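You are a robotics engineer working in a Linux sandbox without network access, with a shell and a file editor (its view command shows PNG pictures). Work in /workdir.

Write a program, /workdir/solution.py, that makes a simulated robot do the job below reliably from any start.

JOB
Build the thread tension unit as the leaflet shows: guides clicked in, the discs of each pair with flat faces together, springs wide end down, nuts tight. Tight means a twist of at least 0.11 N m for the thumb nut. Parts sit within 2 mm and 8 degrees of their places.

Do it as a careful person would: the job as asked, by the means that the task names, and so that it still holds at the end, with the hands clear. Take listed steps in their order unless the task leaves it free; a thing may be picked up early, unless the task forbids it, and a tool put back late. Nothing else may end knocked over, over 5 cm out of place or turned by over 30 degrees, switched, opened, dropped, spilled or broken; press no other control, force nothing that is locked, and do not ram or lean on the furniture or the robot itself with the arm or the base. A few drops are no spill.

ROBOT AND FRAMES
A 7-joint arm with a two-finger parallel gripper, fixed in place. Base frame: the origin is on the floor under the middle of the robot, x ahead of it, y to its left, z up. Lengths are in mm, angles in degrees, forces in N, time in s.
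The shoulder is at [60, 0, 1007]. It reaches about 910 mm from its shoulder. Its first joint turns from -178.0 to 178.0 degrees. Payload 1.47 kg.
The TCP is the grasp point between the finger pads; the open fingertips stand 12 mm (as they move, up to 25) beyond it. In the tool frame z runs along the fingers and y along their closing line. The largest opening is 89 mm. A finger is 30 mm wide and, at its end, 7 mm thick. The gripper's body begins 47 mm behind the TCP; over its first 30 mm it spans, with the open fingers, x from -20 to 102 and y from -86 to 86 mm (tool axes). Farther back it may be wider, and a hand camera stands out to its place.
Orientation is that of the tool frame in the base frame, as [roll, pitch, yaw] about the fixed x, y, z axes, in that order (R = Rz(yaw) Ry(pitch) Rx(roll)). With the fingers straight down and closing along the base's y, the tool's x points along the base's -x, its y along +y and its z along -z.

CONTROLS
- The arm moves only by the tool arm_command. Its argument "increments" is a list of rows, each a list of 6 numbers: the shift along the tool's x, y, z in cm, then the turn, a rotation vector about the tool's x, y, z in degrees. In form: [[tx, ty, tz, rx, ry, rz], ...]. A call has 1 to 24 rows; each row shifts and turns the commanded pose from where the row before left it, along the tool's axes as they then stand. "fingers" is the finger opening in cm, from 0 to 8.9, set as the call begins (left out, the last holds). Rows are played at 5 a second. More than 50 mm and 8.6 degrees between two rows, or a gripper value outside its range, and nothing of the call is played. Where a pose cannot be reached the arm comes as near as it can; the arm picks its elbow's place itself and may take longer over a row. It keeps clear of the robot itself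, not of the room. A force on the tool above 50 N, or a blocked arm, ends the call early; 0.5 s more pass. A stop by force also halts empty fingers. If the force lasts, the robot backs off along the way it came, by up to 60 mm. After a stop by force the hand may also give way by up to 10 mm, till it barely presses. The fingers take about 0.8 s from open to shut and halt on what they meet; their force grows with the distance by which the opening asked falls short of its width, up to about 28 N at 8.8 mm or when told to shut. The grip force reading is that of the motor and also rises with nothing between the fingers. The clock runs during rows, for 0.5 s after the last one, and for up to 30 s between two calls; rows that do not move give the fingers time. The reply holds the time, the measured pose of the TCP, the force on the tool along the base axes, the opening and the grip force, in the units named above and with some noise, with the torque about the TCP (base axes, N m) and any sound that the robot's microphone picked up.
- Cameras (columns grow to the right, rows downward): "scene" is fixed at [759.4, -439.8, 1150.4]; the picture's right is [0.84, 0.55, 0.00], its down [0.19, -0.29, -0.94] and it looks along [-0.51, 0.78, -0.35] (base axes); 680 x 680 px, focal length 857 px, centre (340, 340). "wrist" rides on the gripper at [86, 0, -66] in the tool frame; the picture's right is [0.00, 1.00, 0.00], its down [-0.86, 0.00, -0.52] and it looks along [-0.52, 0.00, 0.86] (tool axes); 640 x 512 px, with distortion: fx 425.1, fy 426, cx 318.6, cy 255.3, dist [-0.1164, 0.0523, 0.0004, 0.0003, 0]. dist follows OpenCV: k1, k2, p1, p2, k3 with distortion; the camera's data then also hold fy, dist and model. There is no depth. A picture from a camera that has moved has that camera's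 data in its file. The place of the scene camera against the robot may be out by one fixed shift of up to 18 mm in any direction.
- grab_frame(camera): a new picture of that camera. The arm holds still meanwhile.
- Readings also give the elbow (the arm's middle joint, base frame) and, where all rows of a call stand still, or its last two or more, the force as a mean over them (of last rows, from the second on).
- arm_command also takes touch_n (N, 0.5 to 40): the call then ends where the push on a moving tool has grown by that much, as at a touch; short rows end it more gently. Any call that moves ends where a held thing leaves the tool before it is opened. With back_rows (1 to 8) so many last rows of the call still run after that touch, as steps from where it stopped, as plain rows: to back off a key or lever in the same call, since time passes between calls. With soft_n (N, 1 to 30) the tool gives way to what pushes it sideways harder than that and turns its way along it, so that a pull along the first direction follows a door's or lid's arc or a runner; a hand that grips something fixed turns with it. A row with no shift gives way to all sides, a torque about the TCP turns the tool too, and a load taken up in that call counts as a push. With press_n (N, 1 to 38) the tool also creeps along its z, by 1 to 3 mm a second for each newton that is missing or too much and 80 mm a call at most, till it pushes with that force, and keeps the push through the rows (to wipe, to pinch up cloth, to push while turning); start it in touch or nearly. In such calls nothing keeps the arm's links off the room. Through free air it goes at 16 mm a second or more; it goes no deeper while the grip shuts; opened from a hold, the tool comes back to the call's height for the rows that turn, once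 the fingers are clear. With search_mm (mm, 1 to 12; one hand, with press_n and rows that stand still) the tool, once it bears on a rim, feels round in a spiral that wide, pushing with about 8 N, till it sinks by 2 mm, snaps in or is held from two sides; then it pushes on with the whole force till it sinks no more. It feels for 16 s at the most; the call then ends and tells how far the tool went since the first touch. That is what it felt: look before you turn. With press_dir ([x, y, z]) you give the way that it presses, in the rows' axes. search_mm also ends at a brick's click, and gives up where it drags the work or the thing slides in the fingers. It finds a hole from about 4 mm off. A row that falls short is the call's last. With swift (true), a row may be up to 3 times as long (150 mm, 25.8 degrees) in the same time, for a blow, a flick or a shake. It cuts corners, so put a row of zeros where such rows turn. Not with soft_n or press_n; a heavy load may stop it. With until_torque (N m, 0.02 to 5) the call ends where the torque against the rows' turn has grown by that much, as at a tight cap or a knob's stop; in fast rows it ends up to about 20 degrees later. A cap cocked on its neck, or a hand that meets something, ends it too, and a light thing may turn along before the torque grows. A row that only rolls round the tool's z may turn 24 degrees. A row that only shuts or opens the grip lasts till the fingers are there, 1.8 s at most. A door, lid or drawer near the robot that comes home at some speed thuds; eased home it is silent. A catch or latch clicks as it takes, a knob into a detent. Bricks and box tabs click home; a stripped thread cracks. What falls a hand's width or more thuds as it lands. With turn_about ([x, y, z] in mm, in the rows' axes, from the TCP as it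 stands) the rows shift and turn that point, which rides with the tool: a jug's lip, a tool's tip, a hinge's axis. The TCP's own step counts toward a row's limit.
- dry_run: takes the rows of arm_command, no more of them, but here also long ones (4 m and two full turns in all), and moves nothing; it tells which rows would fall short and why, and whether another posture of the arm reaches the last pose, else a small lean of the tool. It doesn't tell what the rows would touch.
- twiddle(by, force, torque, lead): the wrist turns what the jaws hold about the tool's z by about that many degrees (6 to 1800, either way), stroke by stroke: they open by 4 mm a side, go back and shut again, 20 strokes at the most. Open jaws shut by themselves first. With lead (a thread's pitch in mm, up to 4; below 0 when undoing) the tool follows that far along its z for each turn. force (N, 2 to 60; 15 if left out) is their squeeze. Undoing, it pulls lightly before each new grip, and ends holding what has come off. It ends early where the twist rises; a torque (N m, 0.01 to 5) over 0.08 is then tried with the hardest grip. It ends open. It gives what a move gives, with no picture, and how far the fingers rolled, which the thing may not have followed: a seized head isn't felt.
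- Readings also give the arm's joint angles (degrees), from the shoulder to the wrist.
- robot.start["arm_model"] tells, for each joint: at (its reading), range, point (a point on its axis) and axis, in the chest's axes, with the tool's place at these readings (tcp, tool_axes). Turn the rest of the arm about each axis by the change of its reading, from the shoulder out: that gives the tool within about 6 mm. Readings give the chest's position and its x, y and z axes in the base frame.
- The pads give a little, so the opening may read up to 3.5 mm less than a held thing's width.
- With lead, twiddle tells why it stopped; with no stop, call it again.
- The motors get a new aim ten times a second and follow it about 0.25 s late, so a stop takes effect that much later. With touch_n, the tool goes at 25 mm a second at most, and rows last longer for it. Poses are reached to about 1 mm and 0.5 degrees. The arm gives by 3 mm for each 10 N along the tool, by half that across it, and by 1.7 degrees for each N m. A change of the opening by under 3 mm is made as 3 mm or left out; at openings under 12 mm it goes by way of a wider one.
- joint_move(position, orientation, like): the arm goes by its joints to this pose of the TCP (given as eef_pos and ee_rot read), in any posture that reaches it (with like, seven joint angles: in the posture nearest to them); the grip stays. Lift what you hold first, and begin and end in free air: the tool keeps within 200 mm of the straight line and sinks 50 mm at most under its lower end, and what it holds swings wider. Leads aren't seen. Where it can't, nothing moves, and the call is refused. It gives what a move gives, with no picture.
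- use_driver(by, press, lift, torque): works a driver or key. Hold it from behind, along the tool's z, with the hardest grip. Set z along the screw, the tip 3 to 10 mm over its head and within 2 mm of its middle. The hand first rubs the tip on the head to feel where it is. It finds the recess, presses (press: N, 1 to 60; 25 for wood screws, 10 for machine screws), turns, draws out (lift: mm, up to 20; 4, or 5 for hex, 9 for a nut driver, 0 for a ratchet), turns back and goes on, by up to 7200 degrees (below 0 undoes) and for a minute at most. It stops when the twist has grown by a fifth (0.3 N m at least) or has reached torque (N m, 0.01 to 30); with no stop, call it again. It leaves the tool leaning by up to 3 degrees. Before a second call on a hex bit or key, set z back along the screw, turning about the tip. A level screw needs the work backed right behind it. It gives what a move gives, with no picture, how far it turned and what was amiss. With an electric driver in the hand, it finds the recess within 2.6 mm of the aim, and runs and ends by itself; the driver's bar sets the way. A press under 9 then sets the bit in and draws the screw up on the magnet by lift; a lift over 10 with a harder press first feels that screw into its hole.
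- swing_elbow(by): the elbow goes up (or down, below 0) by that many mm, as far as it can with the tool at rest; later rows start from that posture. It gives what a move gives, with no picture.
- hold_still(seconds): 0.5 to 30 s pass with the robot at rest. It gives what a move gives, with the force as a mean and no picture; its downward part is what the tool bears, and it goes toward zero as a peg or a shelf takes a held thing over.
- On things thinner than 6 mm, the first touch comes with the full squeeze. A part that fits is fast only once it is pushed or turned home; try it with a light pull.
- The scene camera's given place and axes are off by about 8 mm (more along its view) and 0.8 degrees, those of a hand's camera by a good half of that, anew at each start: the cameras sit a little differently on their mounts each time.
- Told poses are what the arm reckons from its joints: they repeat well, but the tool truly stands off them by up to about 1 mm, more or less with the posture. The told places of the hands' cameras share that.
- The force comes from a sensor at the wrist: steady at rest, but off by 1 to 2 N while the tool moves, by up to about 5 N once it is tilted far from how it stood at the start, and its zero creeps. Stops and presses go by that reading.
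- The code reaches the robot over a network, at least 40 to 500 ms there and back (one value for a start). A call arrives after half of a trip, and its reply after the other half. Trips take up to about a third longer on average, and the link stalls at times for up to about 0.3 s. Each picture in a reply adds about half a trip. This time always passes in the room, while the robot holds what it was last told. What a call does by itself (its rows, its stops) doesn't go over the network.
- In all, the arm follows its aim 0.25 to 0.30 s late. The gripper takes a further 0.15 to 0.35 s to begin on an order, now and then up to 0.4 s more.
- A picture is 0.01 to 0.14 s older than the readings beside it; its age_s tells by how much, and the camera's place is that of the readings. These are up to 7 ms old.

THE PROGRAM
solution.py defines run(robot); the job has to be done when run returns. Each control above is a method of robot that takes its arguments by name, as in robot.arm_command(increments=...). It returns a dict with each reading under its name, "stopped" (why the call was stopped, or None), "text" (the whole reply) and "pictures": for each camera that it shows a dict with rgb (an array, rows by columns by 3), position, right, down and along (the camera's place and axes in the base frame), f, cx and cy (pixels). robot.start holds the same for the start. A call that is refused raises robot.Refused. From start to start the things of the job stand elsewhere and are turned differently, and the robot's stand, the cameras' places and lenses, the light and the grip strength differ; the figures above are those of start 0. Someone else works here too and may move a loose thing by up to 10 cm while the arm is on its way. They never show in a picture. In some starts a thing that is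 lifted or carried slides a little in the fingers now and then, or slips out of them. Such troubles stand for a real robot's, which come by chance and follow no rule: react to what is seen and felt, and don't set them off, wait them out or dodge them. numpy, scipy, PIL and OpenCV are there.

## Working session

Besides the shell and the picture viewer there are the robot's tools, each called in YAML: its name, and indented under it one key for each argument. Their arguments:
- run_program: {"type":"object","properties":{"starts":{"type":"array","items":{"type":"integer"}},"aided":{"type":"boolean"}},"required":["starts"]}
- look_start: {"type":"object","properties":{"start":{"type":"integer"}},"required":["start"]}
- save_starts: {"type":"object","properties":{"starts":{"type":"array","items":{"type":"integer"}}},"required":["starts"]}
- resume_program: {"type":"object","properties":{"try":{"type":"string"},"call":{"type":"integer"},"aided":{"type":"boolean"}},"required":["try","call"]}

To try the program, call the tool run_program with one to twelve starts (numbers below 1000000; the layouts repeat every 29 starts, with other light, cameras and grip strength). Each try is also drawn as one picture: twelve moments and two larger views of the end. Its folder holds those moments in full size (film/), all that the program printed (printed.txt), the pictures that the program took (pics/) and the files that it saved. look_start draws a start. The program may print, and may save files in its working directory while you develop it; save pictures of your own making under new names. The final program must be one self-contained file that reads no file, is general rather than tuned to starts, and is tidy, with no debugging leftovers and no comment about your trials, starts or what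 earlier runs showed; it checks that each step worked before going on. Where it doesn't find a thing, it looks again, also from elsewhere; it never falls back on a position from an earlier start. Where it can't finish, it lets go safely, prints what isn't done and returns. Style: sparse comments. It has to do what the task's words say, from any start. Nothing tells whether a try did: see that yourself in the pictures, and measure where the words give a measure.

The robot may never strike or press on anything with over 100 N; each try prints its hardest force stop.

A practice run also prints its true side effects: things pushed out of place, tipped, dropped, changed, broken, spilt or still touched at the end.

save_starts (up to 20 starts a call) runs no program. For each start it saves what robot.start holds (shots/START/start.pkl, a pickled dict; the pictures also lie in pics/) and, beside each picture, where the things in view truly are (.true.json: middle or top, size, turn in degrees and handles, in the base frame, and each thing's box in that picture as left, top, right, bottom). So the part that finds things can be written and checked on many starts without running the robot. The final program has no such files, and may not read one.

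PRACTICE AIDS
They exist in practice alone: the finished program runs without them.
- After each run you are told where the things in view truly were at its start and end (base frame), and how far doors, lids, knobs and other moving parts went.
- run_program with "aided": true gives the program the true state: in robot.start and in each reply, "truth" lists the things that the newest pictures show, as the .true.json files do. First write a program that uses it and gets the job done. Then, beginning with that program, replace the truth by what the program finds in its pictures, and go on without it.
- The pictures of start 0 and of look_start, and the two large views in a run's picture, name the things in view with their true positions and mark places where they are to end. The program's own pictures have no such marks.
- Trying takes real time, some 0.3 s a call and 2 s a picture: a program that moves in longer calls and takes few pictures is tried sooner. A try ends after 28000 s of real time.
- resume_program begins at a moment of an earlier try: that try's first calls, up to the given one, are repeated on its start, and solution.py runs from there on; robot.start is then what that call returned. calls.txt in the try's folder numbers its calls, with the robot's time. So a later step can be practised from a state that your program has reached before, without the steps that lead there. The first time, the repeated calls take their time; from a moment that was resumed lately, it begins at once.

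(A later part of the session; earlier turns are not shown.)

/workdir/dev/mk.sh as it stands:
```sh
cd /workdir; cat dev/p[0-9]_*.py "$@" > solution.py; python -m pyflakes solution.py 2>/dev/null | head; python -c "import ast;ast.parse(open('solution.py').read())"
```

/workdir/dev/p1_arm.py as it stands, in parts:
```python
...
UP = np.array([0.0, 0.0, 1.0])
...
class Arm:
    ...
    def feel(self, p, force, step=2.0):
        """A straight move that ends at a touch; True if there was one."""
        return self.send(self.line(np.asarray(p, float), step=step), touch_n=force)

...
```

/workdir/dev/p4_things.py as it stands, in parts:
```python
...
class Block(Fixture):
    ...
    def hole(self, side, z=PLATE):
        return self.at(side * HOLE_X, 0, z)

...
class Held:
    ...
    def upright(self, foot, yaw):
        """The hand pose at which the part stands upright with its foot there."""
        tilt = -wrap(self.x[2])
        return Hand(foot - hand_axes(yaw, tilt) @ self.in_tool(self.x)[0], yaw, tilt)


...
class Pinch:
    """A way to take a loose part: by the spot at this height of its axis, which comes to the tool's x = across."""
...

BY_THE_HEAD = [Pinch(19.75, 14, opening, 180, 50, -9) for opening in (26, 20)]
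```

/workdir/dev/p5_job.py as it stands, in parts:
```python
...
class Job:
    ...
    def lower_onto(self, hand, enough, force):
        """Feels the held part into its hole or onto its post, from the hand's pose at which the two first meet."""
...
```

```bash
cd /workdir; cat dev/p5_job.py; cat dev/dbg.py dev/tr.py dev/load.py
```

```text
# ---------------------------------------------------------------- the job

class Job:
    def __init__(self, robot):
        self.robot = robot
        self.arm = Arm(robot, self.obstacles)
        wrist = robot.start['pictures']['wrist']
        self.mount = Mount(self.arm.R.T @ (wrist['position'] - self.arm.p), self.arm.R.T @ camera_axes(wrist))
        self.scenery, self.leaflet, self.boards, self.block, self.mat = [], [], [], None, None
        self.survey_views, self.sighted, self.last_seen = [], [], []

    def fixtures(self):
        return self.boards + [self.block] if self.block else []

    def obstacles(self):
        robot = upright_box(self.arm.chain.shoulder, 0, 150, 150, 1100)
        boxes = [robot] + self.scenery + self.leaflet + [box for thing in self.fixtures() for box in thing.boxes()]
        return boxes + [upright_box(place, 0, 26, 26, TABLE + 15) for place in self.sighted]

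    # ------------------------------------------------------------ looking

    def look(self):
        picture = self.robot.grab_frame(camera='wrist')['pictures']['wrist']
        return View(picture, self.arm.p, self.arm.R, self.mount, self.arm.opening)

    def look_at(self, point, distance=170.0, turns=(0, 45, -45, 90, -90, 135, -135, 180), tilts=(25, 40, 5)):
        goals = []
        for farther, turn, tilt in product((0, 60, 140), turns, tilts):
            yaw = self.arm.azimuth(point) + turn
            offset = self.mount.p + self.mount.R @ [0, -0.05, 1] * (distance + farther)
            goals.append(Hand(point - hand_axes(yaw, tilt) @ offset, yaw, tilt, 89))
        self.arm.travel(goals, clearance=15)
        return self.look()

    def bench_azimuth(self):
        picture = self.robot.start['pictures']['scene']
        view = View(picture, np.array(picture['position']), camera_axes(picture), Mount(np.zeros(3), np.eye(3)))
        plan = Plan(np.zeros(2), 900, 6.0)
        tone, seen = plan.lay([view], TABLE)
        green = (greenness(tone) > 0.5) & seen
        if green.sum() < 200:
            raise Trouble('the mat is not in sight')
        return self.arm.azimuth(plan.points[green].mean(0))

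    def survey(self, turns=(-36, 0, 36), reach=450.0):
        self.survey_views = []
        for turn in turns:
            yaw = self.azimuth + turn
            self.arm.travel([Hand(self.arm.chain.shoulder + r * heading(yaw) + 83 * UP, yaw, 35, 89)
                             for r in (reach, reach - 40, reach - 80)])
            self.survey_views.append(self.look())

    def map_bench(self):
        views, shoulder = self.survey_views, self.arm.chain.shoulder
        plan = Plan(shoulder + 450 * heading(self.azimuth), 600, 3.0)
        tone, seen = plan.lay(views, TABLE, 30)
        self.mat = find_mat(plan, tone, seen, shoulder)
        self.leaflet = find_leaflet(plan, tone, seen, self.mat)
        self.scenery = find_surroundings(plan, tone, seen, self.mat)
        allowed = plan.near([self.mat], 10) & ~plan.near(self.leaflet[:2], 20)
        self.boards = find_boards(plan, views, allowed)
        return find_block(plan, views, allowed)

    def calibrate(self):
        """Finds how the wrist camera truly sits, from pictures of the block taken all round it."""
        arm, views = self.arm, []
        azimuth = arm.azimuth(self.block.at(0, 0, TABLE))
        for along, turn, tilt, z in ((0, 0, 10, 930), (50, -30, 20, 875), (-50, -75, 0, 870), (50, -160, 0, 870),
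                                     (-30, -20, -25, 885), (50, 75, 0, 870), (-50, 150, 0, 870), (0, 100, 25, 875)):
            with suppress(NoWay):
                arm.travel([Hand(self.block.at(along, 0, z + higher), azimuth + turn * share, tilt * share, 89)
                            for higher in (0, 40) for share in (1, 0.8, 0.6)], clearance=15)
                views.append(self.look())
        if len(views) < 4:
            raise Trouble('there is no room to look at the block')
        told, views = self.mount, views + self.survey_views[1:2]

        def stage(x):
            for view in views:
                view.mount = told.changed(x[3:])

        guesses = [[*self.block.x[:2], self.block.yaw + turn + more] + [0] * 7
                   for turn in (0, 180) for more in (-1.5, 0, 1.5)]
        fit = fit_outline(views, self.block.edges, Fixture.pose, guesses, 50, [20, 20, 5, 5, 5, 5, .3, .3, .3, .1], stage)
        if fit.support < 0.6:
            raise Trouble('the block does not look as it should')
        self.block.x, self.mount = fit.x[:3], told.changed(fit.x[3:])
        for view in self.survey_views:
            view.mount = self.mount

    def refit(self, fixture, views, search=12):
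        """Measures a fixture's place anew; False if it is not about where it was."""
        guesses = [fixture.x + [0, 0, turn] for turn in (0, -1.5, 1.5)]
        fit = fit_outline(views, fixture.edges, Fixture.pose, guesses, search, [3, 3, 0.3])
        if fit.support > 0.4 and fit.count > 40:
            fixture.x = fit.x
            return True
        return False

    def get_bearings(self):
        self.azimuth = self.bench_azimuth()
        self.scenery = [upright_box(self.arm.chain.shoulder + 1050 * heading(self.azimuth), self.azimuth, 1000, 2000, 1040)]
        self.arm.straighten()
        self.survey()
        self.block = self.map_bench()
        self.calibrate()
        self.map_bench()
        for board in self.boards:
            self.refit(board, self.survey_views)
        self.sighted = list(self.candidates(GUIDE, self.survey_views, self.mat.centre, 480)[:2])

    def floors(self):
        """The level surfaces on which a part can lie: (height, box or None for the table)."""
        return [(TABLE, None)] + [(box.centre[2] + box.half[2], box) for box in (f.boxes()[0] for f in self.fixtures())]

    def floor_at(self, place):
        inside = [z for z, box in self.floors() if box is None or box_distance(np.r_[place[:2], TABLE + 5][None], [box]) < 0]
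        return max(inside)

    def candidates(self, kind, views, centre, half):
        """Places where a loose part of this kind seems to lie, the likeliest first."""
        plan = Plan(centre, half, 2.0)
        boxes = self.leaflet + self.block.boxes() + [box for board in self.boards for box in board.boxes()[1:]]
        tone, seen = plan.lay(views, TABLE + 7, 8, boxes)
        allowed = seen & plan.near([self.mat], 25) & ~plan.near([board.boxes()[0] for board in self.boards], -4)
        return spots(plan, ramp(paleness(tone) * tone[..., 0], 0, 0.6) * seen, 17, allowed, 0.06)[0]

    def recognise(self, kind, view, place):
        """The loose part at about this place, or None."""
        part = Loose(kind, self.floor_at(place))
        guesses = [[*place[:2], yaw, 0] for yaw in range(0, 360, 15)]
        fit = fit_outline([view], kind.edges, part.pose, guesses, 30, [20, 20, 20, 3])
        if fit.support < 0.7:
            guesses = [[*place[:2], yaw, pitch] for yaw in range(0, 360, 15) for pitch in (-25, 25)]
            fit = max(fit, fit_outline([view], kind.edges, part.pose, guesses, 30, [20, 20, 20, 20]),
                      key=lambda fit: fit.support)
        part.x = fit.x
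        if fit.support > 0.5 and fit.count > 80 and colour_share(kind, view, *part.pose(part.x)) > 0.4:
            return part
        return None

    def seek(self, kind, hints):
        """Finds a loose part: near the hints first, then all over the bench."""
        for sweep in range(3):
            for hint in hints:
                view = self.look_at(np.r_[hint[:2], TABLE + 7])
                for place in self.candidates(kind, [view], hint, 130)[:3]:
                    if np.linalg.norm(place[:2] - hint[:2]) > 45:
                        view = self.look_at(np.r_[place[:2], TABLE + 7])
                    part = self.recognise(kind, view, place)
                    if part:
                        self.sighted = [p for p in self.sighted
                                        if min(np.linalg.norm((p - q)[:2]) for q in (hint, place)) > 25]
                        return part
            if sweep < 2:
                self.survey(*(((-36, 0, 36), 450.0), ((-50, -18, 18, 50), 400.0))[sweep])
                hints = self.candidates(kind, self.survey_views, self.mat.centre, 480)[:5]
        raise Trouble(f'a {kind.name} is not to be found')

    # ------------------------------------------------------------ handling

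    def grip(self, kind, width, foot, axis):
        """Shuts the fingers on a part whose pose is known, and tells how it then lies in the hand."""
        arm = self.arm
        if abs(arm.fingers(0) - width) > 3:
            arm.fingers(width + 8)
            raise Trouble(f'the fingers missed the {kind.name}')
        middle, axis = (foot + axis * kind.height / 2 - arm.p) @ arm.R, axis @ arm.R
        return Held(kind, np.array([middle[0], middle[2], np.degrees(np.arctan2(-axis[0], -axis[2]))]))

    def measure_held(self, held, view):
        """Sees where the part is in the fingers; its distance from the camera is taken to be as it was."""
        sight = unit(held.x[:2] - self.mount.p[[0, 2]])
        across = np.array([sight[1], -sight[0]])
        x = lambda change: held.x + np.r_[change[0] * across, change[1]]
        fit = fit_outline([view], held.kind.edges, lambda change, view: held.pose(x(change), view),
                          [[0, 0]], 16, [5, 1.0])
        return fit

    def pick_loose(self, part, pinches):
        """Picks a loose part up by the first of the pinches that the arm can do."""
        arm = self.arm
        pinch = pinches[arm.travel([pinch.hand(part) for pinch in pinches], lift=30)]
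        fit = fit_outline([self.look()], part.kind.edges, part.pose, [part.x], 14, [3, 3, 3, 0.01])
        if fit.support < 0.45:
            raise Trouble(f'the {part.kind.name} is no longer where it was')
        part.x = fit.x
        hand = pinch.hand(part)
        arm.move(hand.p + 7 * UP, hand.R, rest=2)
        if arm.feel(hand.p, 4) and arm.p[2] > hand.p[2] + 2:
            raise Trouble(f'the fingers cannot get down to the {part.kind.name}')
        held = self.grip(part.kind, pinch.width, part.along(0), part.pose(part.x)[1][:, 2])
        arm.move(arm.aim + 35 * UP, rest=2)
        return held, pinch

    def plain_pinches(self, part):
        """Ways to pick up a lying guide, the most upright and most centred first."""
        def cost(pinch):
            away = abs(wrap(part.x[2] + pinch.turn - self.arm.azimuth(part.centre)))
            return (4 * (pinch.width > 14) + abs(pinch.tilt) / 8 + abs(pinch.across) / 3 + away / 90 +
                    15 / (pinch.opening - pinch.width))

        pinches = [Pinch(height, width, width + gap, turn, tilt, across)
                   for height, width, turn in ((16, 14, 0), (16, 14, 180), (12, 24, 90), (12, 24, -90))
                   for tilt, across, gap in product((0, 15, -15, 30, -30, 45), (0, 5, -5, 10, -10, 13, -13), (12, 5))]
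        return sorted((pinch for pinch in pinches if pinch.depth(part) > 3), key=cost)

    def lay_out(self, part):
        """Moves a guide to a free place, turned so that the hand can come at it from its head."""
        arm = self.arm
        _, pinch = self.pick_loose(part, self.plain_pinches(part))
        cells = Plan(self.mat.centre, 380, 20.0).points.reshape(-1, 3)
        cells = cells[(np.abs((cells - self.mat.centre) @ self.mat.axes)[:, :2] < self.mat.half[:2] - 50).all(1)]
        reach = np.linalg.norm((cells - arm.chain.shoulder)[:, :2], axis=1)
        worth = np.minimum(box_distance(cells + (TABLE + 10) * UP, self.obstacles()), 80) - 0.1 * np.abs(reach - 450)
        for cell, turn in product(cells[np.argsort(-worth)[:25]], (0, 40, -40, 80, -80, 120, -120)):
            laid = Loose(GUIDE, TABLE, np.array([*cell[:2], arm.azimuth(cell) + 180 + turn, 0]))
            down = pinch.hand(Loose(GUIDE, TABLE, np.r_[laid.x[:3], part.x[3]])).raised(0.5)
            if arm.room(down) > 10 and arm.route(BY_THE_HEAD[0].hand(laid), 30, 10, ask=False):
                with suppress(NoWay):
                    arm.travel([replace(down, opening=None)], lift=30, rest=0)
                    arm.move(down.p + 8 * UP, rest=1)
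                    arm.feel(down.p, 3)
                    arm.fingers(arm.opening + 10)
                    arm.move(arm.aim + 35 * UP)
                    return laid.centre
        raise Trouble('there is no free place for a guide')

    def take_guide(self):
        """Takes a guide by its head with the hand leaning over, so that a quarter turn stands it up."""
        hints = self.last_seen or self.sighted[:1]
        for _ in range(4):
            part = self.seek(GUIDE, hints)
            self.last_seen = [part.centre]
            if abs(part.x[3]) < 8:
                part.x[3] = 0
                with suppress(NoWay):
                    return self.pick_loose(part, BY_THE_HEAD)[0]
            hints = [self.lay_out(part)]
        raise Trouble('a guide does not lie so that it can be taken')

    def lower_onto(self, hand, enough, force):
        """Feels the held part into its hole or onto its post, from the hand's pose at which the two first meet."""
        arm, place, yaw, R = self.arm, hand.p, hand.yaw, hand.R
        for x, y in PROBES:
            spot = place + turned([0, 0, yaw]) @ [x, y, 0]
            arm.move(spot + 2.5 * UP, R, rest=3)
            if np.linalg.norm((arm.p - spot)[:2]) > 0.5:
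                arm.move(spot + 6 * UP)
                arm.move(spot + 2.5 * UP, rest=3)
            arm.feel(spot - (enough + 1.5) * UP, force, step=0.8)
            if place[2] - arm.p[2] > enough:
                return place[2] - arm.p[2]
            arm.move(np.r_[arm.aim[:2], max(arm.p[2], place[2]) + 4])
        raise Trouble('the part does not go in')

    def come_over(self, goals, lift):
        """Takes the hand over the best of these poses: one with room round it, and with the least turn of the wrist."""
        arm, boxes = self.arm, self.obstacles()
        goals = sorted(goals, key=lambda goal: abs(wrap(goal.yaw - arm.azimuth(goal.p))) / 60 - min(arm.room(goal, boxes), 12))
        return goals[arm.travel(goals, lift)]

    def fit_guide(self, side):
        arm, block = self.arm, self.block
        held = self.take_guide()
        self.measure_held(held, self.look())
        goals = [held.upright(block.hole(side, PLATE + 2), yaw) for yaw in range(0, 360, 15)]
        yaw = self.come_over([goal for goal in goals if arm.room(replace(goal, opening=24)) > 5], 28).yaw
        view = self.look()
        if not self.refit(block, [view]):
            raise Trouble('the block is no longer where it was')
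        self.measure_held(held, view)
        self.lower_onto(held.upright(block.hole(side), yaw), 1.8, 5)
        arm.fingers(24)
        arm.move(arm.aim + 35 * UP)
        block.guides.add(side)
        self.last_seen = []
        self.click(side)

    def seated(self, kind, view, foot):
        """How far over its seat a part sits, or None if it is not seen there."""
        pose = lambda x, view: (foot + x[0] * UP, np.eye(3))
        fit = fit_outline([view], kind.edges, pose, [[z] for z in range(-2, 8)], 0)
        return fit.x[0] if fit.support > 0.35 else None

    def click(self, side):
        arm, block = self.arm, self.block
        home = block.hole(side, PLATE + 17 + fingertip(0))
        self.come_over([Hand(home + 12 * UP, block.yaw + turn, 0, 0) for turn in range(0, 360, 45)], 24)
        self.seated(GUIDE, self.look(), block.hole(side, PLATE - 7))
        arm.move(home + 9 * UP, rest=1)
        if not arm.feel(home - 3 * UP, 3, step=1.5):
            raise Trouble('there is no guide in the hole')
        for force in (15, 26, 38):
            arm.send([], rest=6, press_n=force)
            if arm.heard:
                break
        arm.move(np.r_[arm.p[:2], home[2] + 36], rest=2)
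        self.seated(GUIDE, self.look(), block.hole(side, PLATE - 7))

    def take_from_peg(self, kind):
        arm = self.arm
        board, peg = next((board, peg) for board in self.boards for peg in board.parts if board.parts[peg] is kind)

        def place():
            return board.at(*peg, TABLE + kind.peg + kind.grip + fingertip(kind.width))

        board.parts[peg] = None
        try:
            self.come_over([Hand(place(), board.yaw + turn, 0, kind.width + 10) for turn in range(0, 360, 30)], 30)
        finally:
            board.parts[peg] = kind
        view = self.look()
        if not self.refit(board, [view]):
            raise Trouble('a peg board is no longer where it was')
        foot = board.at(*peg, TABLE + kind.peg)
        self.seated(kind, view, foot)
        arm.move(place() + (kind.height - kind.grip + 3) * UP, rest=2)
        if arm.feel(place(), 5, step=3) and arm.p[2] > place()[2] + 1.5:
            raise Trouble(f'the fingers cannot get down to the {kind.name}')
        held = self.grip(kind, kind.width, foot, UP)
        held.x[2] = 0
        board.parts[peg] = None
        arm.move(arm.aim + 12 * UP, step=4)
        arm.move(arm.aim + 23 * UP, rest=2)
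        return held

    def fit_part(self, kind, side):
        arm, block = self.arm, self.block
        held = self.take_from_peg(kind)
        self.measure_held(held, self.look())
        lowest = POST_TOP if kind is NUT else PLATE + kind.release
        goals = [held.upright(block.post(side, lowest + 12), block.yaw + turn)
                 for turn in (0, 180, 30, -30, 150, -150, 60, -60, 120, -120)]
        yaw = self.come_over(goals, POST_TOP + 8 - lowest).yaw
        view = self.look()
        if not self.refit(block, [view]):
            raise Trouble('the block is no longer where it was')
        self.measure_held(held, view)
        hand = held.upright(block.post(side), yaw)
        if kind is NUT:
            arm.move(hand.p + 2.5 * UP, rest=3)
            arm.feel(hand.p - 6 * UP, 4, step=0.8)
            self.screw()
        else:
            self.lower_onto(hand, 7 if kind is LOWER else 4, 8)
            bottom = hand.p[2] - (POST_TOP - lowest)
            for _ in range(3):
                if not arm.feel(np.r_[arm.aim[:2], bottom], 6, step=2.5) or arm.p[2] < bottom + 3:
                    break
                arm.send([], rest=3)
            arm.fingers(kind.width + 8)
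        arm.move(np.r_[arm.aim[:2], POST_TOP + 45], rest=2)
        self.seated(kind, self.look(), block.post(side, PLATE + kind.seat))
        block.stacks[side].append(kind)

    def screw(self):
        for _ in range(5):
            self.arm.take(self.robot.twiddle(by=1800, force=15, torque=0.16, lead=2.0), anew=True)
            if self.arm.reply['stopped']:
                return
        raise Trouble('a nut does not get tight')

    def get_clear(self):
        self.arm.move(self.arm.aim + 30 * UP, step=15, rest=2)

    def persist(self, step, *arguments):
        for attempts_left in range(4, -1, -1):
            try:
                return step(*arguments)
            except Trouble:
                if not attempts_left or 5 < self.arm.opening and self.arm.reply['gripper_force'] > 15:
                    raise
                self.get_clear()

    def build(self):
        self.get_bearings()
        for side in (1, -1):
            self.persist(self.fit_guide, side)
        for kind in STACK:
            for side in (1, -1):
                self.persist(self.fit_part, kind, side)


PROBES = [(0, 0), (1.7, 0), (-1.7, 0), (0.8, 1.3), (-0.8, -1.3), (0.8, -1.3), (-0.8, 1.3), (3.4, 0), (-3.4, 0)]


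def run(robot):
    job = Job(robot)
    try:
        job.build()
    except Trouble as trouble:
        print('Not done:', trouble)
    job.arm.move(job.arm.aim + 80 * UP)


import pickle as _pk, sys as _sys, time as _time, traceback as _tb
_LOG = []; _OUT = open('trace.txt', 'w'); _S = {}
np.set_printoptions(precision=2, suppress=True, linewidth=200)
def _say(*a): print(*a, file=_OUT, flush=True)
def _who(n=3): return "<".join(_sys._getframe(k).f_code.co_name for k in (n - 1, n))
class _Robot:
    def __init__(s, r): s._r = r; s.n = 0; s.start = r.start; s.Refused = r.Refused
    def __getattr__(s, k):
        f = getattr(s._r, k)
        def call(**kw):
            r = f(**kw); s.n += 1; s.last = r
            if k == 'grab_frame': return r
            if k == 'dry_run':
                if any(c.isdigit() for c in r['text']) or not _S.get('dry'): _say('  dry', r['text'][:150])
                _S['dry'] = 1; return r
            if k == 'joint_move': _say('  joint_move')
            special = {q: v for q, v in kw.items() if q in ('touch_n', 'press_n', 'search_mm', 'soft_n', 'by', 'until_torque')}
            extra = {q: v for q, v in r.items() if q not in ('pictures', 'truth', 'text', 'eef_pos', 'ee_rot', 'contact_force', 'ft_torque', 'gripper_width', 'gripper_force', 'joint angles', 'elbow', 'chest position', 'chest axes', 'stopped', 'mean force', 'clock', 'stops so far') and not q.startswith(('joints allow', 'stopped in'))}
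            if special or r['stopped'] or extra or 'mean force' in r and 'fingers' not in kw and not np.any(np.abs(kw['increments']) > 1e-9) and len(kw['increments']) > 1:
                st = r['stopped'] or ''
                _say(f'  #{s.n} {k[:3]}', special, r['eef_pos'], 'F', r.get('mean force', r['contact_force']), 'w', r['gripper_width'], 'TOUCH' if 'as much as was asked' in st else st, extra or '')
            return r
        return call
_look = Job.look
def _look2(self):
    v = _look(self); r = self.robot.last; p = r['pictures']['wrist']; tag = _who(3)
    _LOG.append(dict(name=tag, call=self.robot.n, pic={k: q for k, q in p.items() if k != 'rgb'}, p=v.p, R=v.R, opening=v.opening, truth=r.get('truth'), clock=self.arm.reply['clock'], mount=(self.mount.p, self.mount.R, self.mount.zoom),
                     block=None if self.block is None else (self.block.x.copy(), set(self.block.guides), {k: [q.name for q in s] for k, s in self.block.stacks.items()}),
                     boards=[(b.x.copy(), {k: q and q.name for k, q in b.parts.items()}) for b in self.boards], held=_S.get('held')))
    _pk.dump(_LOG, open('log.pkl', 'wb'))
    _say(f'#{self.robot.n} pic{len(_LOG) - 1} {tag}', v.p, np.round(hand_angles(v.R)), 'w', v.opening, 't', round(self.arm.reply['clock']))
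    return v
Job.look = _look2
_fit = fit_outline
def fit_outline(*a, **k):
    f = _fit(*a, **k); _say('   fit', _sys._getframe(1).f_code.co_name, f.x, round(f.support, 2), f.count); return f
def _wrap(name):
    f = getattr(Job, name)
    def g(self, *a, **k):
        if name.startswith('fit_'): _say('==', name, [getattr(q, 'name', q) for q in a], 'call', self.robot.n)
        try: r = f(self, *a, **k)
        except Trouble as t: _say('  TROUBLE in', name, t); raise
        if isinstance(r, Held): _S['held'] = (r.kind.name, r.x.copy()); _say('   held', name, r.kind.name, r.x)
        elif name == 'lower_onto': _say('   lowered', a[0].p, round(r, 1))
        return r
    setattr(Job, name, g)
for _n in ('fit_guide', 'fit_part', 'grip', 'lower_onto', 'lay_out', 'seek', 'click'):
    if hasattr(Job, _n): _wrap(_n)
_run = run
def run(robot):
    try: _run(_Robot(robot))
    except Exception: _say(_tb.format_exc()); raise
import sys,re,pickle,glob; sys.path.insert(0,'/workdir/dev')
from load import *
d=glob.glob(f'/workdir/runs/{sys.argv[1]}*')[0]; a=int(sys.argv[2]) if len(sys.argv)>2 else 0; b=int(sys.argv[3]) if len(sys.argv)>3 else 10**6
L=pickle.load(open(d+'/log.pkl','rb')); cur=-1; kind='guide'
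for l in open(d+'/trace.txt'):
    l=re.sub(r' +',' ',l.rstrip()).replace('[ ','[').replace(' ]',']')
    if l.startswith('== fit_part'): kind=l.split("'")[1].split()[-1]; kind={'washer':l.split("'")[1]}.get(kind,kind)
    m=re.match(r'#\d+ pic(\d+)',l)
    if m:
        cur=int(m[1]); e=L[cur]; T=[t for t in things(e) if kind in t['name'] and np.linalg.norm(np.array(t['centre'])-e['p'])<130]
        T=sorted(T,key=lambda t:np.linalg.norm(np.array(t['centre'])-e['p']-30*e['R'][:,2]))[:1]
        l+=''.join(f" | true {[int(c) for c in t['centre']]} tilt {t['tilt']} tool {((np.array(t['centre'])-e['p'])@e['R']).round(1).tolist()}" for t in T)
    if a<=cur<=b: print(l[:330])
import glob,pickle,os,sys,numpy as np,cv2
np.set_printoptions(precision=2,suppress=True,linewidth=170)
def lib(*parts):
    ns={'__name__':'__main__'}
    for p in parts or sorted(glob.glob('/workdir/dev/p[0-9]_*.py')): exec(compile(open(p).read(),p,'exec'),ns)
    return ns
def logs(d):
    L=pickle.load(open(d+'/log.pkl','rb')); fs=sorted(glob.glob(d+'/pics/*_wrist.png'),key=lambda f:int(os.path.basename(f).split('_')[0]))[1:]
    assert len(fs)>=len(L),(len(fs),len(L))
    for e,f in zip(L,fs): e['file']=f
    return L
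def pic(e):
    p=dict(e['pic']); p['rgb']=cv2.imread(e['file'])[...,::-1].copy(); return p
def view(ns,e,mount=None):
    p=pic(e)
    if mount is None: mount=ns['Mount'](e['R'].T@(p['position']-e['p']),e['R'].T@ns['camera_axes'](p))
    v=ns['View'](p,e['p'],e['R'],mount,e['opening']); return v
def old(ns,f,mount=None):
    d=pickle.load(open(f,'rb')); p=d['pic']; r=d['r']
    P=np.array(r['eef_pos']); R=ns['Rotation'].from_euler('xyz',r['ee_rot'],degrees=True).as_matrix()
    if mount is None: mount=ns['Mount'](R.T@(p['position']-P),R.T@ns['camera_axes'](p))
    return ns['View'](p,P,R,mount,r['gripper_width'])
def things(e):
    T=e['truth']; return T if isinstance(T,list) else (T or {}).get('things',[])
def draw(v,sets,s=2,box=None,g=0.75):
    im=((np.clip(v.rgb[...,::-1],0,255)/255)**g*255).astype(np.uint8); im=cv2.resize(im,None,fx=s,fy=s,interpolation=cv2.INTER_CUBIC)
    for P in sets:
        for u in v.project(P): cv2.circle(im,tuple((((u+.5)*s-.5)*16).astype(int)),14,(255,0,255),-1,cv2.LINE_AA,4)
    if box is not None:
        x,y,w,h=[int(k*s) for k in box]; im=cv2.copyMakeBorder(im,h,h,w,w,0)[y+h:y+2*h,x+w:x+2*w]
    return im
def sheet(ims,cols,out='/workdir/dev/m1.png'):
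    ims=list(ims)+[np.zeros_like(ims[0])]*(-len(ims)%cols)
    cv2.imwrite(out,np.concatenate([np.concatenate(ims[i:i+cols],1) for i in range(0,len(ims),cols)],0))
def lview(ns,e,mount=None):
    return ns['View'](pic(e),e['p'],e['R'],mount or ns['Mount'](*e['mount']),e['opening'])
def rundir(k): return glob.glob(f'/workdir/runs/{k}*')[0]
```

```bash
cd /workdir; python dev/tr.py 014 33 | head -230
```

```text
#158 pic33 _look2<fit_part [373.6 230.2 863.4] [39. -0.] w 30.0 t 249 | true [372, 230, 843] tilt 180 tool [-1.3, -0.8, 20.4]
 fit refit [349.06 210.03 39.35] 0.88 157
 fit measure_held [0.56 -3.61] 0.74 43
 #162 arm {'touch_n': 8} [373.7, 229.5, 835.0] F [-0.7, -0.1, 0.1] w 30.0
 lowered [373.29 229.9 843.] 8.0
 #163 arm {'touch_n': 6} [374.1, 229.7, 828.7] F [-0.8, -0.4, 0.8] w 30.0 TOUCH
 #164 arm {} [374.1, 229.8, 828.7] F [-0.73, -0.27, 0.16] w 30.0
 #165 arm {'touch_n': 6} [374.1, 229.8, 828.6] F [-1.1, -0.1, 0.1] w 30.0 TOUCH
 #166 arm {} [374.1, 229.8, 828.7] F [-1.03, -0.31, 0.07] w 30.0
 #167 arm {'touch_n': 6} [374.1, 229.9, 828.2] F [-0.9, -0.2, 0.1] w 30.0 TOUCH
 #168 arm {} [374.1, 230.0, 828.3] F [-0.92, -0.28, 0.2] w 30.0
#171 pic34 _look2<fit_part [373.8 229.8 865.4] [39. -0.] w 38.0 t 270 | true [373, 230, 780] tilt 180 tool [-0.3, -0.4, 85.4]
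 fit seated [-0.29] 0.95 59
== fit_part ['lower disc', -1] call 171
#175 pic35 _look2<take_from_peg [521.7 207.5 809.5] [21. 0.] w 40.7 t 275 | true [521, 208, 760] tilt 180 tool [-0.5, -0.8, 49.5]
 fit refit [566.96 132.02 140.82] 0.82 290
 fit seated [0.06] 0.93 59
 #177 arm {'touch_n': 5} [521.9, 207.8, 780.4] F [-0.6, -0.2, 0.2] w 40.7
 held grip lower disc [-0.09 19.9 -0.]
#182 pic36 _look2<fit_part [521.9 207.6 815.6] [21. 0.] w 30.0 t 285 | true [521, 208, 796] tilt 180 tool [-0.7, -0.7, 19.6]
 fit measure_held [-0.12 -0.13] 0.93 41
#185 pic37 _look2<fit_part [325.4 190.8 862.9] [39. -0.] w 30.0 t 289 | true [325, 191, 843] tilt 180 tool [-0.1, -0.3, 19.9]
 fit refit [348.82 210.54 39.29] 0.91 150
 fit measure_held [-0.18 -0.25] 0.88 41
 #189 arm {'touch_n': 8} [324.7, 191.4, 834.0] F [-0.7, -0.4, 0.2] w 30.0
 lowered [324.9 190.97 842.4] 8.4
 #190 arm {'touch_n': 6} [324.8, 191.4, 827.8] F [-0.7, -0.3, 0.3] w 30.0 TOUCH
 #191 arm {} [325.0, 191.5, 828.1] F [-0.75, -0.28, 0.31] w 30.0
 #192 arm {'touch_n': 6} [325.1, 191.5, 827.5] F [-0.9, -0.5, 0.7] w 30.0 TOUCH
 #193 arm {} [325.2, 191.5, 827.5] F [-0.88, -0.46, 0.45] w 30.0
 #194 arm {'touch_n': 6} [325.2, 191.5, 827.5] F [-0.8, -0.6, 0.6] w 30.0 TOUCH
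 #195 arm {} [325.2, 191.5, 827.5] F [-0.85, -0.44, 0.51] w 30.0
#198 pic38 _look2<fit_part [325. 191.3 864.7] [39. 0.] w 37.6 t 310 | true [324, 190, 780] tilt 180 tool [-1.6, 0.7, 84.7]
 fit seated [0.78] 0.51 59
== fit_part ['upper disc', 1] call 198
#202 pic39 _look2<take_from_peg [74.5 448.6 816.] [81. -0.] w 40.7 t 317 | true [73, 449, 763] tilt 0 tool [0.2, -1.5, 53.0]
 fit refit [156.9 420.73 320.78] 0.8 271
 fit seated [-0.] 0.83 59
 #204 arm {'touch_n': 5} [74.0, 449.6, 785.3] F [-0.8, -0.6, 0.4] w 40.7
 held grip upper disc [-0.11 22. 0.]
#209 pic40 _look2<fit_part [74. 449.7 820.6] [81. -0.] w 30.0 t 327 | true [73, 449, 798] tilt 0 tool [-0.8, -0.9, 22.6]
 fit measure_held [0.01 0.03] 0.82 40
#212 pic41 _look2<fit_part [373.1 230.6 864.5] [40. 0.] w 30.0 t 332 | true [372, 231, 842] tilt 0 tool [-0.6, -1.1, 22.5]
 fit refit [349.11 210.03 39.38] 0.88 155
 fit measure_held [0.06 -0.2] 0.95 40
 #216 arm {'touch_n': 8} [373.4, 230.0, 839.4] F [-0.7, -0.4, 0.3] w 30.0
 lowered [373.16 229.76 844.5] 5.1
 #217 arm {'touch_n': 6} [373.2, 230.0, 809.1] F [-0.9, -0.3, 0.1] w 30.0
#220 pic42 _look2<fit_part [373.3 230. 865.] [40. 0.] w 37.6 t 346 | true [373, 230, 785] tilt 0 tool [-0.4, 0.1, 80.0]
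 fit seated [-1.54] 0.67 58
== fit_part ['upper disc', -1] call 220
#224 pic43 _look2<take_from_peg [606.8 138.4 815.8] [21. 0.] w 40.7 t 353 | true [606, 138, 763] tilt 0 tool [-1.1, 0.3, 52.8]
 fit refit [567.09 131.67 140.77] 0.82 334
 fit seated [0.13] 0.9 59
 #226 arm {'touch_n': 5} [607.2, 138.1, 785.6] F [-0.6, -0.2, 0.4] w 40.7
 held grip upper disc [-0.17 22.3 -0.2]
#231 pic44 _look2<fit_part [607.9 137.8 820.7] [21. 0.] w 30.0 t 363 | true [607, 139, 798] tilt 0 tool [-0.4, -1.4, 22.7]
 fit measure_held [0.06 -0.45] 0.85 40
#234 pic45 _look2<fit_part [325.1 190.6 864.6] [39. -0.] w 30.0 t 368 | true [324, 190, 842] tilt 1 tool [-1.2, -0.3, 22.6]
 fit refit [349.14 210.54 39.39] 0.88 148
 fit measure_held [-0.01 -0.22] 0.85 40
 #236 arm {'touch_n': 8} [325.3, 190.7, 839.5] F [-0.8, -0.1, 0.0] w 30.0
 lowered [325.31 190.97 844.8] 5.3
 #237 arm {'touch_n': 6} [325.4, 190.9, 809.1] F [-0.7, -0.1, -0.1] w 30.0
#240 pic46 _look2<fit_part [325.4 190.8 864.5] [39. 0.] w 37.6 t 380 | true [325, 191, 785] tilt 0 tool [-0.6, -0.7, 79.5]
 fit seated [-0.91] 0.79 58
== fit_part ['brass collar', 1] call 240
#244 pic47 _look2<take_from_peg [196.6 426.4 815.3] [51. -0.] w 28.9 t 385 | true [196, 426, 763] tilt 0 tool [-0.6, -0.4, 52.3]
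 fit refit [157.01 420.58 320.77] 0.73 280
 fit seated [0.74] 0.9 69
 #246 arm {'touch_n': 5} [196.8, 426.0, 785.0] F [-1.2, -0.3, 0.1] w 28.9
 held grip brass collar [0.54 21.8 0.1]
#251 pic48 _look2<fit_part [196.8 425.9 820.2] [51. -0.] w 18.6 t 395 | true [196, 425, 798] tilt 0 tool [-1.2, -0.1, 22.2]
 fit measure_held [-0.41 0.73] 0.91 43
#254 pic49 _look2<fit_part [372.9 230.1 864.1] [39. 0.] w 18.6 t 399 | true [372, 230, 842] tilt 0 tool [-0.8, -0.5, 22.1]
 fit refit [349.09 210.23 39.22] 0.86 139
 fit measure_held [-0.42 0.84] 0.95 43
 #258 arm {'touch_n': 8} [373.2, 229.4, 839.5] F [-1.1, -0.1, 0.4] w 18.6
 lowered [372.69 229.49 844.3] 4.8
 #259 arm {'touch_n': 6} [372.9, 229.5, 815.1] F [-0.9, 0.0, 0.4] w 18.6
#262 pic50 _look2<fit_part [373.1 229.5 864.9] [40. 0.] w 27.0 t 414 | true [372, 230, 787] tilt 0 tool [-0.5, -1.1, 77.9]
 fit seated [-0.73] 0.65 69
== fit_part ['brass collar', -1] call 262
#266 pic51 _look2<take_from_peg [483.9 161.1 815.8] [51. 0.] w 27.0 t 420 | true [483, 161, 763] tilt 0 tool [-0.6, -0.6, 52.8]
 fit refit [566.36 132.12 140.6] 0.73 273
 fit seated [0.17] 0.77 69
 #268 arm {'touch_n': 5} [483.8, 160.9, 785.1] F [-1.2, 0.0, 0.3] w 27.0
 held grip brass collar [0.11 21.5 -0.]
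#273 pic52 _look2<fit_part [483.7 161. 819.8] [51. -0.] w 18.6 t 430 | true [483, 161, 798] tilt 0 tool [-0.4, -0.5, 21.8]
 fit measure_held [-0.27 0.48] 0.93 43
#276 pic53 _look2<fit_part [324.7 190. 863.9] [39. 0.] w 18.6 t 434 | true [324, 190, 842] tilt 0 tool [-0.5, -0.4, 21.9]
 fit refit [349.13 210.41 39.4] 0.9 134
 fit measure_held [-0.29 0.4] 0.98 43
 #280 arm {'touch_n': 8} [324.9, 190.2, 838.2] F [-0.8, 0.1, 0.4] w 18.6
 lowered [325.09 190.67 844.] 5.8
 #281 arm {'touch_n': 6} [324.7, 190.4, 814.0] F [-0.7, 0.1, 0.2] w 18.6
#284 pic54 _look2<fit_part [324.6 190.4 864.7] [39. 0.] w 27.0 t 448 | true [324, 191, 787] tilt 0 tool [-0.1, -0.8, 77.7]
 fit seated [-1.08] 0.7 69
== fit_part ['cone spring', 1] call 284
#288 pic55 _look2<take_from_peg [202.9 344.8 813.8] [51. -0.] w 30.0 t 454 | true [201, 344, 768] tilt 0 tool [-1.8, -0.9, 45.8]
 fit refit [157.08 420.38 320.88] 0.78 212
 fit seated [0.03] 0.74 68
 #290 arm {'touch_n': 5} [202.2, 345.2, 783.6] F [-0.7, -0.1, 0.4] w 30.0
 held grip cone spring [-0.28 15.1 0.]
#295 pic56 _look2<fit_part [201.2 345.2 818.5] [51. -0.] w 20.1 t 465 | true [200, 344, 803] tilt 1 tool [-1.7, -0.1, 15.5]
 fit measure_held [-0.73 -0.89] 0.62 48
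#298 pic57 _look2<fit_part [372.8 229.9 862.2] [40. -0.] w 20.1 t 469 | true [371, 230, 847] tilt 1 tool [-1.3, -1.3, 15.2]
 fit refit [349.13 210.18 39.36] 0.83 139
 fit measure_held [-0.67 -0.23] 0.56 48
 #302 arm {'touch_n': 8} [373.1, 230.2, 837.4] F [-0.6, -0.2, 0.5] w 20.1
 lowered [373.31 230.02 842.6] 5.2
 #303 arm {'touch_n': 6} [372.9, 230.5, 814.7] F [-0.7, -0.1, 0.5] w 20.1
#306 pic58 _look2<fit_part [373.3 230.3 864.4] [40. -0.] w 28.5 t 483 | true [371, 231, 796] tilt 0 tool [-1.2, -2.2, 68.4]
 fit seated [-3.16] 0.55 69
== fit_part ['cone spring', -1] call 306
#310 pic59 _look2<take_from_peg [568.1 91.4 813.9] [51. 0.] w 28.5 t 488 | true [568, 92, 768] tilt 0 tool [0.3, -0.6, 45.9]
 fit refit [566.72 131.48 140.79] 0.66 343
 fit seated [-0.15] 0.68 68
 #312 arm {'touch_n': 5} [568.8, 91.3, 782.9] F [-0.6, 0.1, 0.5] w 28.5
 held grip cone spring [-0.29 14.5 -0.1]
#317 pic60 _look2<fit_part [569.3 90.9 818.7] [51. 0.] w 20.1 t 499 | true [569, 91, 804] tilt 0 tool [-0.1, -0.3, 14.7]
 fit measure_held [0.15 -0.79] 0.5 48
#320 pic61 _look2<fit_part [325.4 190.4 861.] [40. 0.] w 20.1 t 503 | true [325, 190, 846] tilt 1 tool [-0.6, 0.1, 15.0]
 fit refit [348.89 210.42 39.33] 0.91 125
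 fit measure_held [-0.33 -2.85] 0.77 48
 #324 arm {'touch_n': 8} [325.5, 190.9, 835.9] F [-0.6, -0.3, 0.4] w 20.1
 lowered [325.13 190.95 842.] 6.1
 #325 arm {'touch_n': 6} [325.2, 190.8, 813.2] F [-0.9, -0.4, 0.3] w 20.1
#328 pic62 _look2<fit_part [324.6 190.9 864.2] [40. 0.] w 28.5 t 517 | true [324, 191, 796] tilt 0 tool [-0.4, -0.7, 68.2]
 fit seated [-1.28] 0.78 69
== fit_part ['stop washer', 1] call 328
#331 pic63 _look2<take_from_peg [111.3 495.6 814.] [51. 0.] w 28.5 t 522 | true [111, 495, 763] tilt 0 tool [-0.7, 0.1, 51.0]
 fit refit [156.93 421.02 320.89] 0.79 155
 fit seated [0.44] 0.83 65
 #333 arm {'touch_n': 5} [112.1, 496.4, 784.1] F [-1.0, -0.5, 0.6] w 28.5
 held grip stop washer [-0.28 21.4 -0.]
#338 pic64 _look2<fit_part [111.2 496.4 819.6] [51. 0.] w 17.9 t 532 | true [110, 495, 798] tilt 0 tool [-1.9, -0.1, 21.6]
 fit measure_held [-0.58 0.97] 0.73 41
#341 pic65 _look2<fit_part [373.1 230.4 862.8] [39. 0.] w 17.9 t 537 | true [372, 230, 841] tilt 0 tool [-1.1, -0.5, 21.8]
 fit refit [348.99 210.4 39.34] 0.89 121
 fit measure_held [-0.61 1.45] 0.71 41
 #343 arm {'touch_n': 8} [373.7, 230.7, 837.6] F [-0.7, -0.7, 0.8] w 17.9
 lowered [373.18 230.23 843.4] 5.8
 #344 arm {'touch_n': 6} [373.5, 230.6, 829.7] F [-1.0, -0.5, 0.7] w 17.9
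#347 pic66 _look2<fit_part [373.1 230.2 865.] [39. 0.] w 25.8 t 547 | true [372, 231, 806] tilt 0 tool [-0.4, -1.0, 59.0]
 fit seated [0.17] 0.42 65
== fit_part ['stop washer', -1] call 347
#351 pic67 _look2<take_from_peg [612.1 56.3 813.7] [51. 0.] w 28.9 t 552 | true [611, 57, 763] tilt 0 tool [-0.2, -1.1, 50.7]
 fit refit [566.76 131.26 140.73] 0.77 159
 fit seated [-0.06] 0.74 65
 #353 arm {'touch_n': 5} [612.1, 55.9, 784.3] F [-1.2, -0.5, 0.6] w 28.9
 held grip stop washer [-0.33 21.2 -0.1]
#358 pic68 _look2<fit_part [611.9 55.7 819.2] [51. 0.] w 17.9 t 562 | true [611, 57, 798] tilt 0 tool [0.4, -1.4, 21.2]
 fit measure_held [-0.15 0.86] 0.74 42
#361 pic69 _look2<fit_part [325.5 191.2 863.1] [40. 0.] w 17.9 t 567 | true [325, 191, 842] tilt 0 tool [-0.5, -0.2, 21.1]
 fit refit [349.14 210.5 39.35] 0.89 114
 fit measure_held [-0.14 0.49] 0.48 42
 #363 arm {'touch_n': 8} [325.9, 191.5, 842.4] F [-0.8, -0.3, 0.3] w 17.9 TOUCH
 #368 arm {'touch_n': 8} [327.3, 192.6, 843.0] F [-0.8, -0.4, 0.5] w 17.9 TOUCH
 #371 arm {'touch_n': 8} [324.4, 190.8, 838.0] F [-0.2, 0.0, 0.7] w 17.9
 lowered [325.42 191.05 843.2] 5.2
 #372 arm {'touch_n': 6} [324.8, 190.6, 829.9] F [0.9, 0.7, 0.3] w 17.9
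#375 pic70 _look2<fit_part [323.8 190.3 865.3] [39. 0.] w 25.8 t 591 | true [325, 190, 806] tilt 0 tool [0.6, 0.9, 59.3]
 fit seated [0.13] 0.57 65
== fit_part ['thumb nut', 1] call 375
#379 pic71 _look2<take_from_peg [117.6 414.6 817.1] [81. -0.] w 33.8 t 597 | true [116, 414, 768] tilt 0 tool [-0.7, -1.5, 49.1]
 fit refit [156.83 421.08 320.84] 0.88 222
 fit seated [0.25] 0.83 87
 #381 arm {'touch_n': 5} [116.5, 415.8, 788.1] F [-0.7, -0.3, 0.5] w 33.8
 held grip thumb nut [-0.45 20.1 0.2]
#386 pic72 _look2<fit_part [116.4 415.1 822.8] [81. -0.] w 23.2 t 608 | true [115, 414, 803] tilt 0 tool [-1.2, -1.2, 19.8]
 fit measure_held [-0.56 1.77] 0.83 48
#389 pic73 _look2<fit_part [373.6 230.9 867.6] [39. 0.] w 23.2 t 612 | true [372, 230, 848] tilt 0 tool [-1.8, -0.4, 19.6]
 fit refit [349.18 210.31 39.35] 0.81 122
 fit measure_held [-0.57 1.77] 0.83 48
 #391 arm {'touch_n': 4} [373.5, 230.6, 840.9] F [0.1, -0.6, -0.9] w 22.4 TOUCH
 #392 twi {'by': 1800} [372.9, 230.2, 837.8] F [-0.91, 0.34, 0.59] w 34.6 {'fingers rolled': 1060.0, 'strokes': 7}
 #393 twi {'by': 1800} [372.6, 229.9, 835.1] F [-0.95, 0.09, -0.07] w 34.6 {'fingers rolled': 900.0, 'strokes': 6}
 #394 twi {'by': 1800} [373.0, 230.5, 835.0] F [-0.96, 0.34, -0.04] w 34.6 the twist at the wrist rose to the torque asked for {'fingers rolled': 182.0, 'strokes': 4}
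#396 pic74 _look2<fit_part [372.8 230.5 864.9] [33. 0.] w 34.6 t 775 | true [372, 230, 815] tilt 0 tool [-1.3, -0.5, 49.9]
 fit seated [-0.39] 0.56 88
== fit_part ['thumb nut', -1] call 396
#399 pic75 _look2<take_from_peg [564.2 171.2 818.] [21. -0.] w 34.6 t 779 | true [564, 173, 768] tilt 0 tool [0.5, -1.7, 50.0]
 fit refit [567.04 131.81 140.79] 0.87 189
 fit seated [0.21] 0.76 88
 #401 arm {'touch_n': 5} [565.0, 172.9, 788.2] F [-1.1, 0.6, 0.0] w 34.6
 held grip thumb nut [-0.54 20.2 0.1]
#406 pic76 _look2<fit_part [564.9 172.5 823.3] [21. -0.] w 23.2 t 790 | true [563, 173, 803] tilt 0 tool [-1.6, -1.1, 20.3]
 fit measure_held [-0.11 1.78] 0.79 47
#409 pic77 _look2<fit_part [325.8 191. 867.] [39. 0.] w 23.2 t 793 | true [324, 191, 847] tilt 0 tool [-1.4, -1.2, 20.0]
 fit refit [348.92 210.39 39.34] 0.94 100
 fit measure_held [-0.15 1.67] 0.74 47
 #411 arm {'touch_n': 4} [325.2, 190.6, 842.7] F [-2.1, 0.0, -0.1] w 23.6 TOUCH
 #412 twi {'by': 1800} [325.7, 189.7, 840.1] F [-1.3, 0.82, 0.1] w 35.7 {'fingers rolled': 1080.0, 'strokes': 7}
 #413 twi {'by': 1800} [324.7, 190.6, 838.8] F [-1.23, 0.82, 0.03] w 34.6 {'fingers rolled': 900.0, 'strokes': 6}
 #414 twi {'by': 1800} [324.8, 190.4, 838.1] F [-0.98, 0.46, 0.03] w 34.6 the twist at the wrist rose to the torque asked for {'fingers rolled': 323.0, 'strokes': 4}
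#416 pic78 _look2<fit_part [324.8 190.2 864.9] [-95. -1.] w 34.6 t 961 | true [324, 191, 815] tilt 0 tool [-0.1, 1.6, 49.9]
 fit seated [-0.65] 0.76 87
```

View /workdir/start0/pics/000_scene.png

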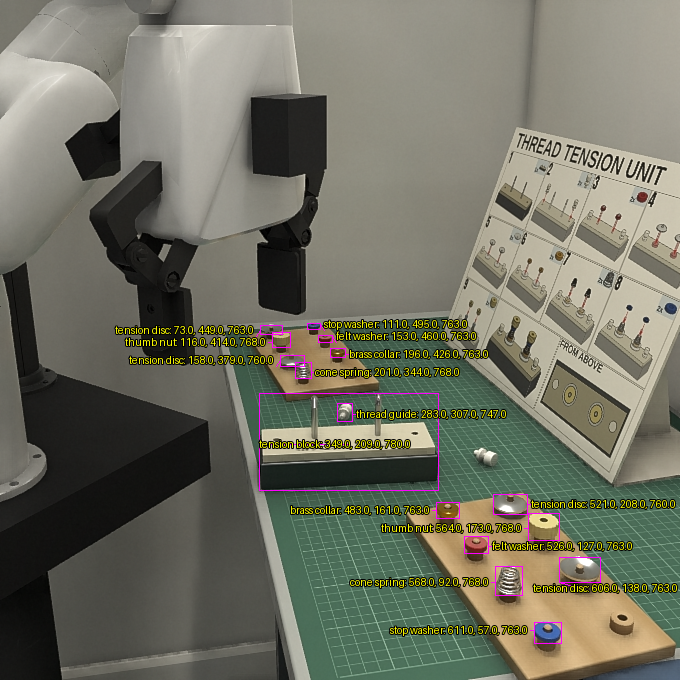

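```bash
cd /workdir; python dev/tr.py 014 11 26; sed -n 84,92p runs/014_start0/calls.txt | cut -c1-400
```

```text
#39 pic11 _look2<look_at [257.7 275.1 823.9] [55. 25.] w 88.9 t 62 | true [283, 307, 747] tilt 90 tool [4.2, 2.7, 86.9]
 fit recognise [284.01 307.61 110.98 -0.7] 0.91 142
 dry would fall short: row 8 (row 8: the arm would meet the robot's body; short by 3.0 mm and 7.0 degrees; another posture of the arm reaches the last pose
#45 pic12 _look2<pick_loose [277.1 325.6 798.7] [-69. 50.] w 25.8 t 73 | true [283, 307, 747] tilt 90 tool [-27.0, 1.1, 48.2]
 fit pick_loose [284.18 307.3 111.07 -0.] 0.87 141
 #47 arm {'touch_n': 4} [277.5, 325.1, 768.8] F [0.8, -2.4, 2.0] w 25.8
 held grip guide [-4.58 28.71 40.1]
#51 pic13 _look2<fit_guide [277.6 324.7 803.7] [-69. 50.] w 14.1 t 81 | true [283, 307, 782] tilt 90 tool [-4.7, 1.3, 28.1]
 fit measure_held [0.29 1.71] 0.85 98
#54 pic14 _look2<fit_guide [421.1 264. 836.5] [30. -40.] w 14.1 t 87 | true [401, 253, 817] tilt 1 tool [-4.9, -0.4, 29.7]
 fit refit [348.67 209.94 39.32] 0.88 208
 fit measure_held [0.28 0.94] 0.79 96
 #56 arm {'touch_n': 5} [421.0, 264.4, 803.5] F [0.9, 0.3, 2.4] w 14.1
 lowered [420.33 264.03 806.61] 3.1
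 #62 arm {} [401.9, 252.8, 852.8] F [-0.45, -0.26, -0.1] w 0.0
#63 pic15 _look2<click [401.9 252.8 852.8] [39. -0.] w 0.0 t 100 | true [400, 254, 782] tilt 0 tool [-0.5, -2.4, 70.8]
 fit seated [0.63] 0.69 86
 #65 arm {'touch_n': 3} [402.1, 253.2, 818.9] F [-0.5, -0.2, 0.7] w 0.0 TOUCH
 #66 arm {'press_n': 15} [402.6, 253.0, 817.6] F [-3.89, -3.73, 13.25] w 0.0 {'heard': 'snap'}
#68 pic16 _look2<click [401.7 252.8 845.7] [39. -0.] w 0.0 t 108 | true [401, 254, 781] tilt 0 tool [0.3, -1.0, 64.7]
 fit seated [-0.41] 0.69 86
== fit_guide [-1] call 68
#72 pic17 _look2<look_at [430.7 269.5 823.9] [36. 25.] w 88.9 t 112 | true [401, 254, 781] tilt 0 tool [-48.1, -5.2, 24.9]
 fit recognise [457.63 298.78 348.38 0.14] 0.91 151
#77 pic18 _look2<pick_loose [476. 294.2 798.3] [169. 50.] w 25.8 t 121 | true [401, 254, 781] tilt 0 tool [29.0, -54.3, 61.2]
 fit pick_loose [457.2 297.92 348.08 -0.] 0.91 141
 #79 arm {'touch_n': 4} [475.7, 294.7, 768.9] F [0.7, 0.3, 0.4] w 25.8
 held grip guide [-4.14 29.03 40.2]
#83 pic19 _look2<fit_guide [475.4 293.8 803.9] [168. 50.] w 14.1 t 130 | true [401, 254, 781] tilt 0 tool [24.2, -54.4, 64.0]
 fit measure_held [0.47 0.79] 0.73 95
#87 pic20 _look2<fit_guide [315.3 155.7 837.5] [-30. -40.] w 14.1 t 139
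 fit refit [349.26 209.88 39.39] 0.88 130
 fit measure_held [0.43 0.29] 0.64 95
 #89 arm {'touch_n': 5} [316.2, 155.0, 804.8] F [1.4, 0.9, 0.5] w 14.1 stopped in row 8: the force on the tool passed its limit at 50 N (the readings are from after the stop); the commanded pose is now the measured one
 lowered [315.68 155.77 807.1] 2.3
 #95 arm {} [296.7, 167.4, 853.4] F [-0.5, -0.06, 0.4] w 0.0
#96 pic21 _look2<click [296.7 167.4 853.4] [39. -0.] w 0.0 t 153
 fit seated [1.65] 0.4 86
 #98 arm {'touch_n': 3} [296.8, 166.3, 818.9] F [-0.3, 0.1, 1.3] w 0.0 TOUCH
 #99 arm {'press_n': 15} [297.4, 166.4, 817.7] F [-4.2, -3.3, 13.72] w 0.0 {'heard': 'snap'}
#101 pic22 _look2<click [296.6 166.3 846.6] [39. -0.] w 0.0 t 161
 fit seated [0.97] 0.41 86
== fit_part ['felt washer', 1] call 101
#106 pic23 _look2<take_from_peg [154.5 461.6 815.] [51. -0.] w 28.1 t 169 | true [153, 460, 763] tilt 0 tool [-2.1, -0.3, 52.0]
 fit refit [156.57 420.6 320.77] 0.79 503
 fit seated [0.18] 0.85 67
 #108 arm {'touch_n': 5} [154.6, 461.6, 784.7] F [-0.5, -0.3, 0.2] w 28.1
 held grip felt washer [-0.48 21.4 0.1]
#113 pic24 _look2<fit_part [154.8 461.5 820.9] [51. -0.] w 17.9 t 179 | true [153, 461, 799] tilt 0 tool [-1.5, -1.2, 21.9]
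 fit measure_held [-0.04 1.3] 0.56 41
#116 pic25 _look2<fit_part [373.6 229.2 863.2] [39. 0.] w 17.9 t 183 | true [372, 229, 842] tilt 1 tool [-1.4, -0.9, 21.2]
 fit refit [349.08 210.2 39.28] 0.86 153
 fit measure_held [-0.02 0.92] 0.51 41
 #120 arm {'touch_n': 8} [373.8, 230.9, 838.3] F [-0.7, -0.4, 0.3] w 17.9
 lowered [373.45 230.13 843.9] 5.6
 #121 arm {'touch_n': 6} [373.6, 230.5, 802.1] F [-0.6, -0.5, 0.4] w 17.9
#124 pic26 _look2<fit_part [373.4 230.4 865.3] [39. 0.] w 25.8 t 199 | true [373, 230, 778] tilt 0 tool [-0.7, -0.1, 87.3]
 fit seated [-0.79] 0.88 67
== fit_part ['felt washer', -1] call 124
84 130.6 s dry_run
85 136.3 s arm_command
86 139.2 s arm_command
87 139.5 s grab_frame
88 141.4 s arm_command
89 144.0 s arm_command
90 146.1 s arm_command
91 147.2 s arm_command
92 147.5 s dry_run
```

```bash
cd /workdir; python - <<'E'
import re
p='dev/p4_things.py'; s=open(p).read()
s=s.replace("Pinch(19.75, 14, opening, 180, 50, -9)","Pinch(21.0, 14, opening, 180, 50, -9)"); open(p,'w').write(s)
p='dev/p5_job.py'; s=open(p).read()
s=s.replace("arm.feel(spot - (enough + 1.5) * UP, force, step=0.8)","arm.feel(spot - (enough + 1.2) * UP, force, step=0.8)")
s=s.replace("self.lower_onto(held.upright(block.hole(side), yaw), 1.8, 5)","self.lower_onto(held.upright(block.hole(side), yaw), 1.6, 4)")
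open(p,'w').write(s)
E
sh dev/mk.sh dev/dbg.py
```

```text
(no output)
```

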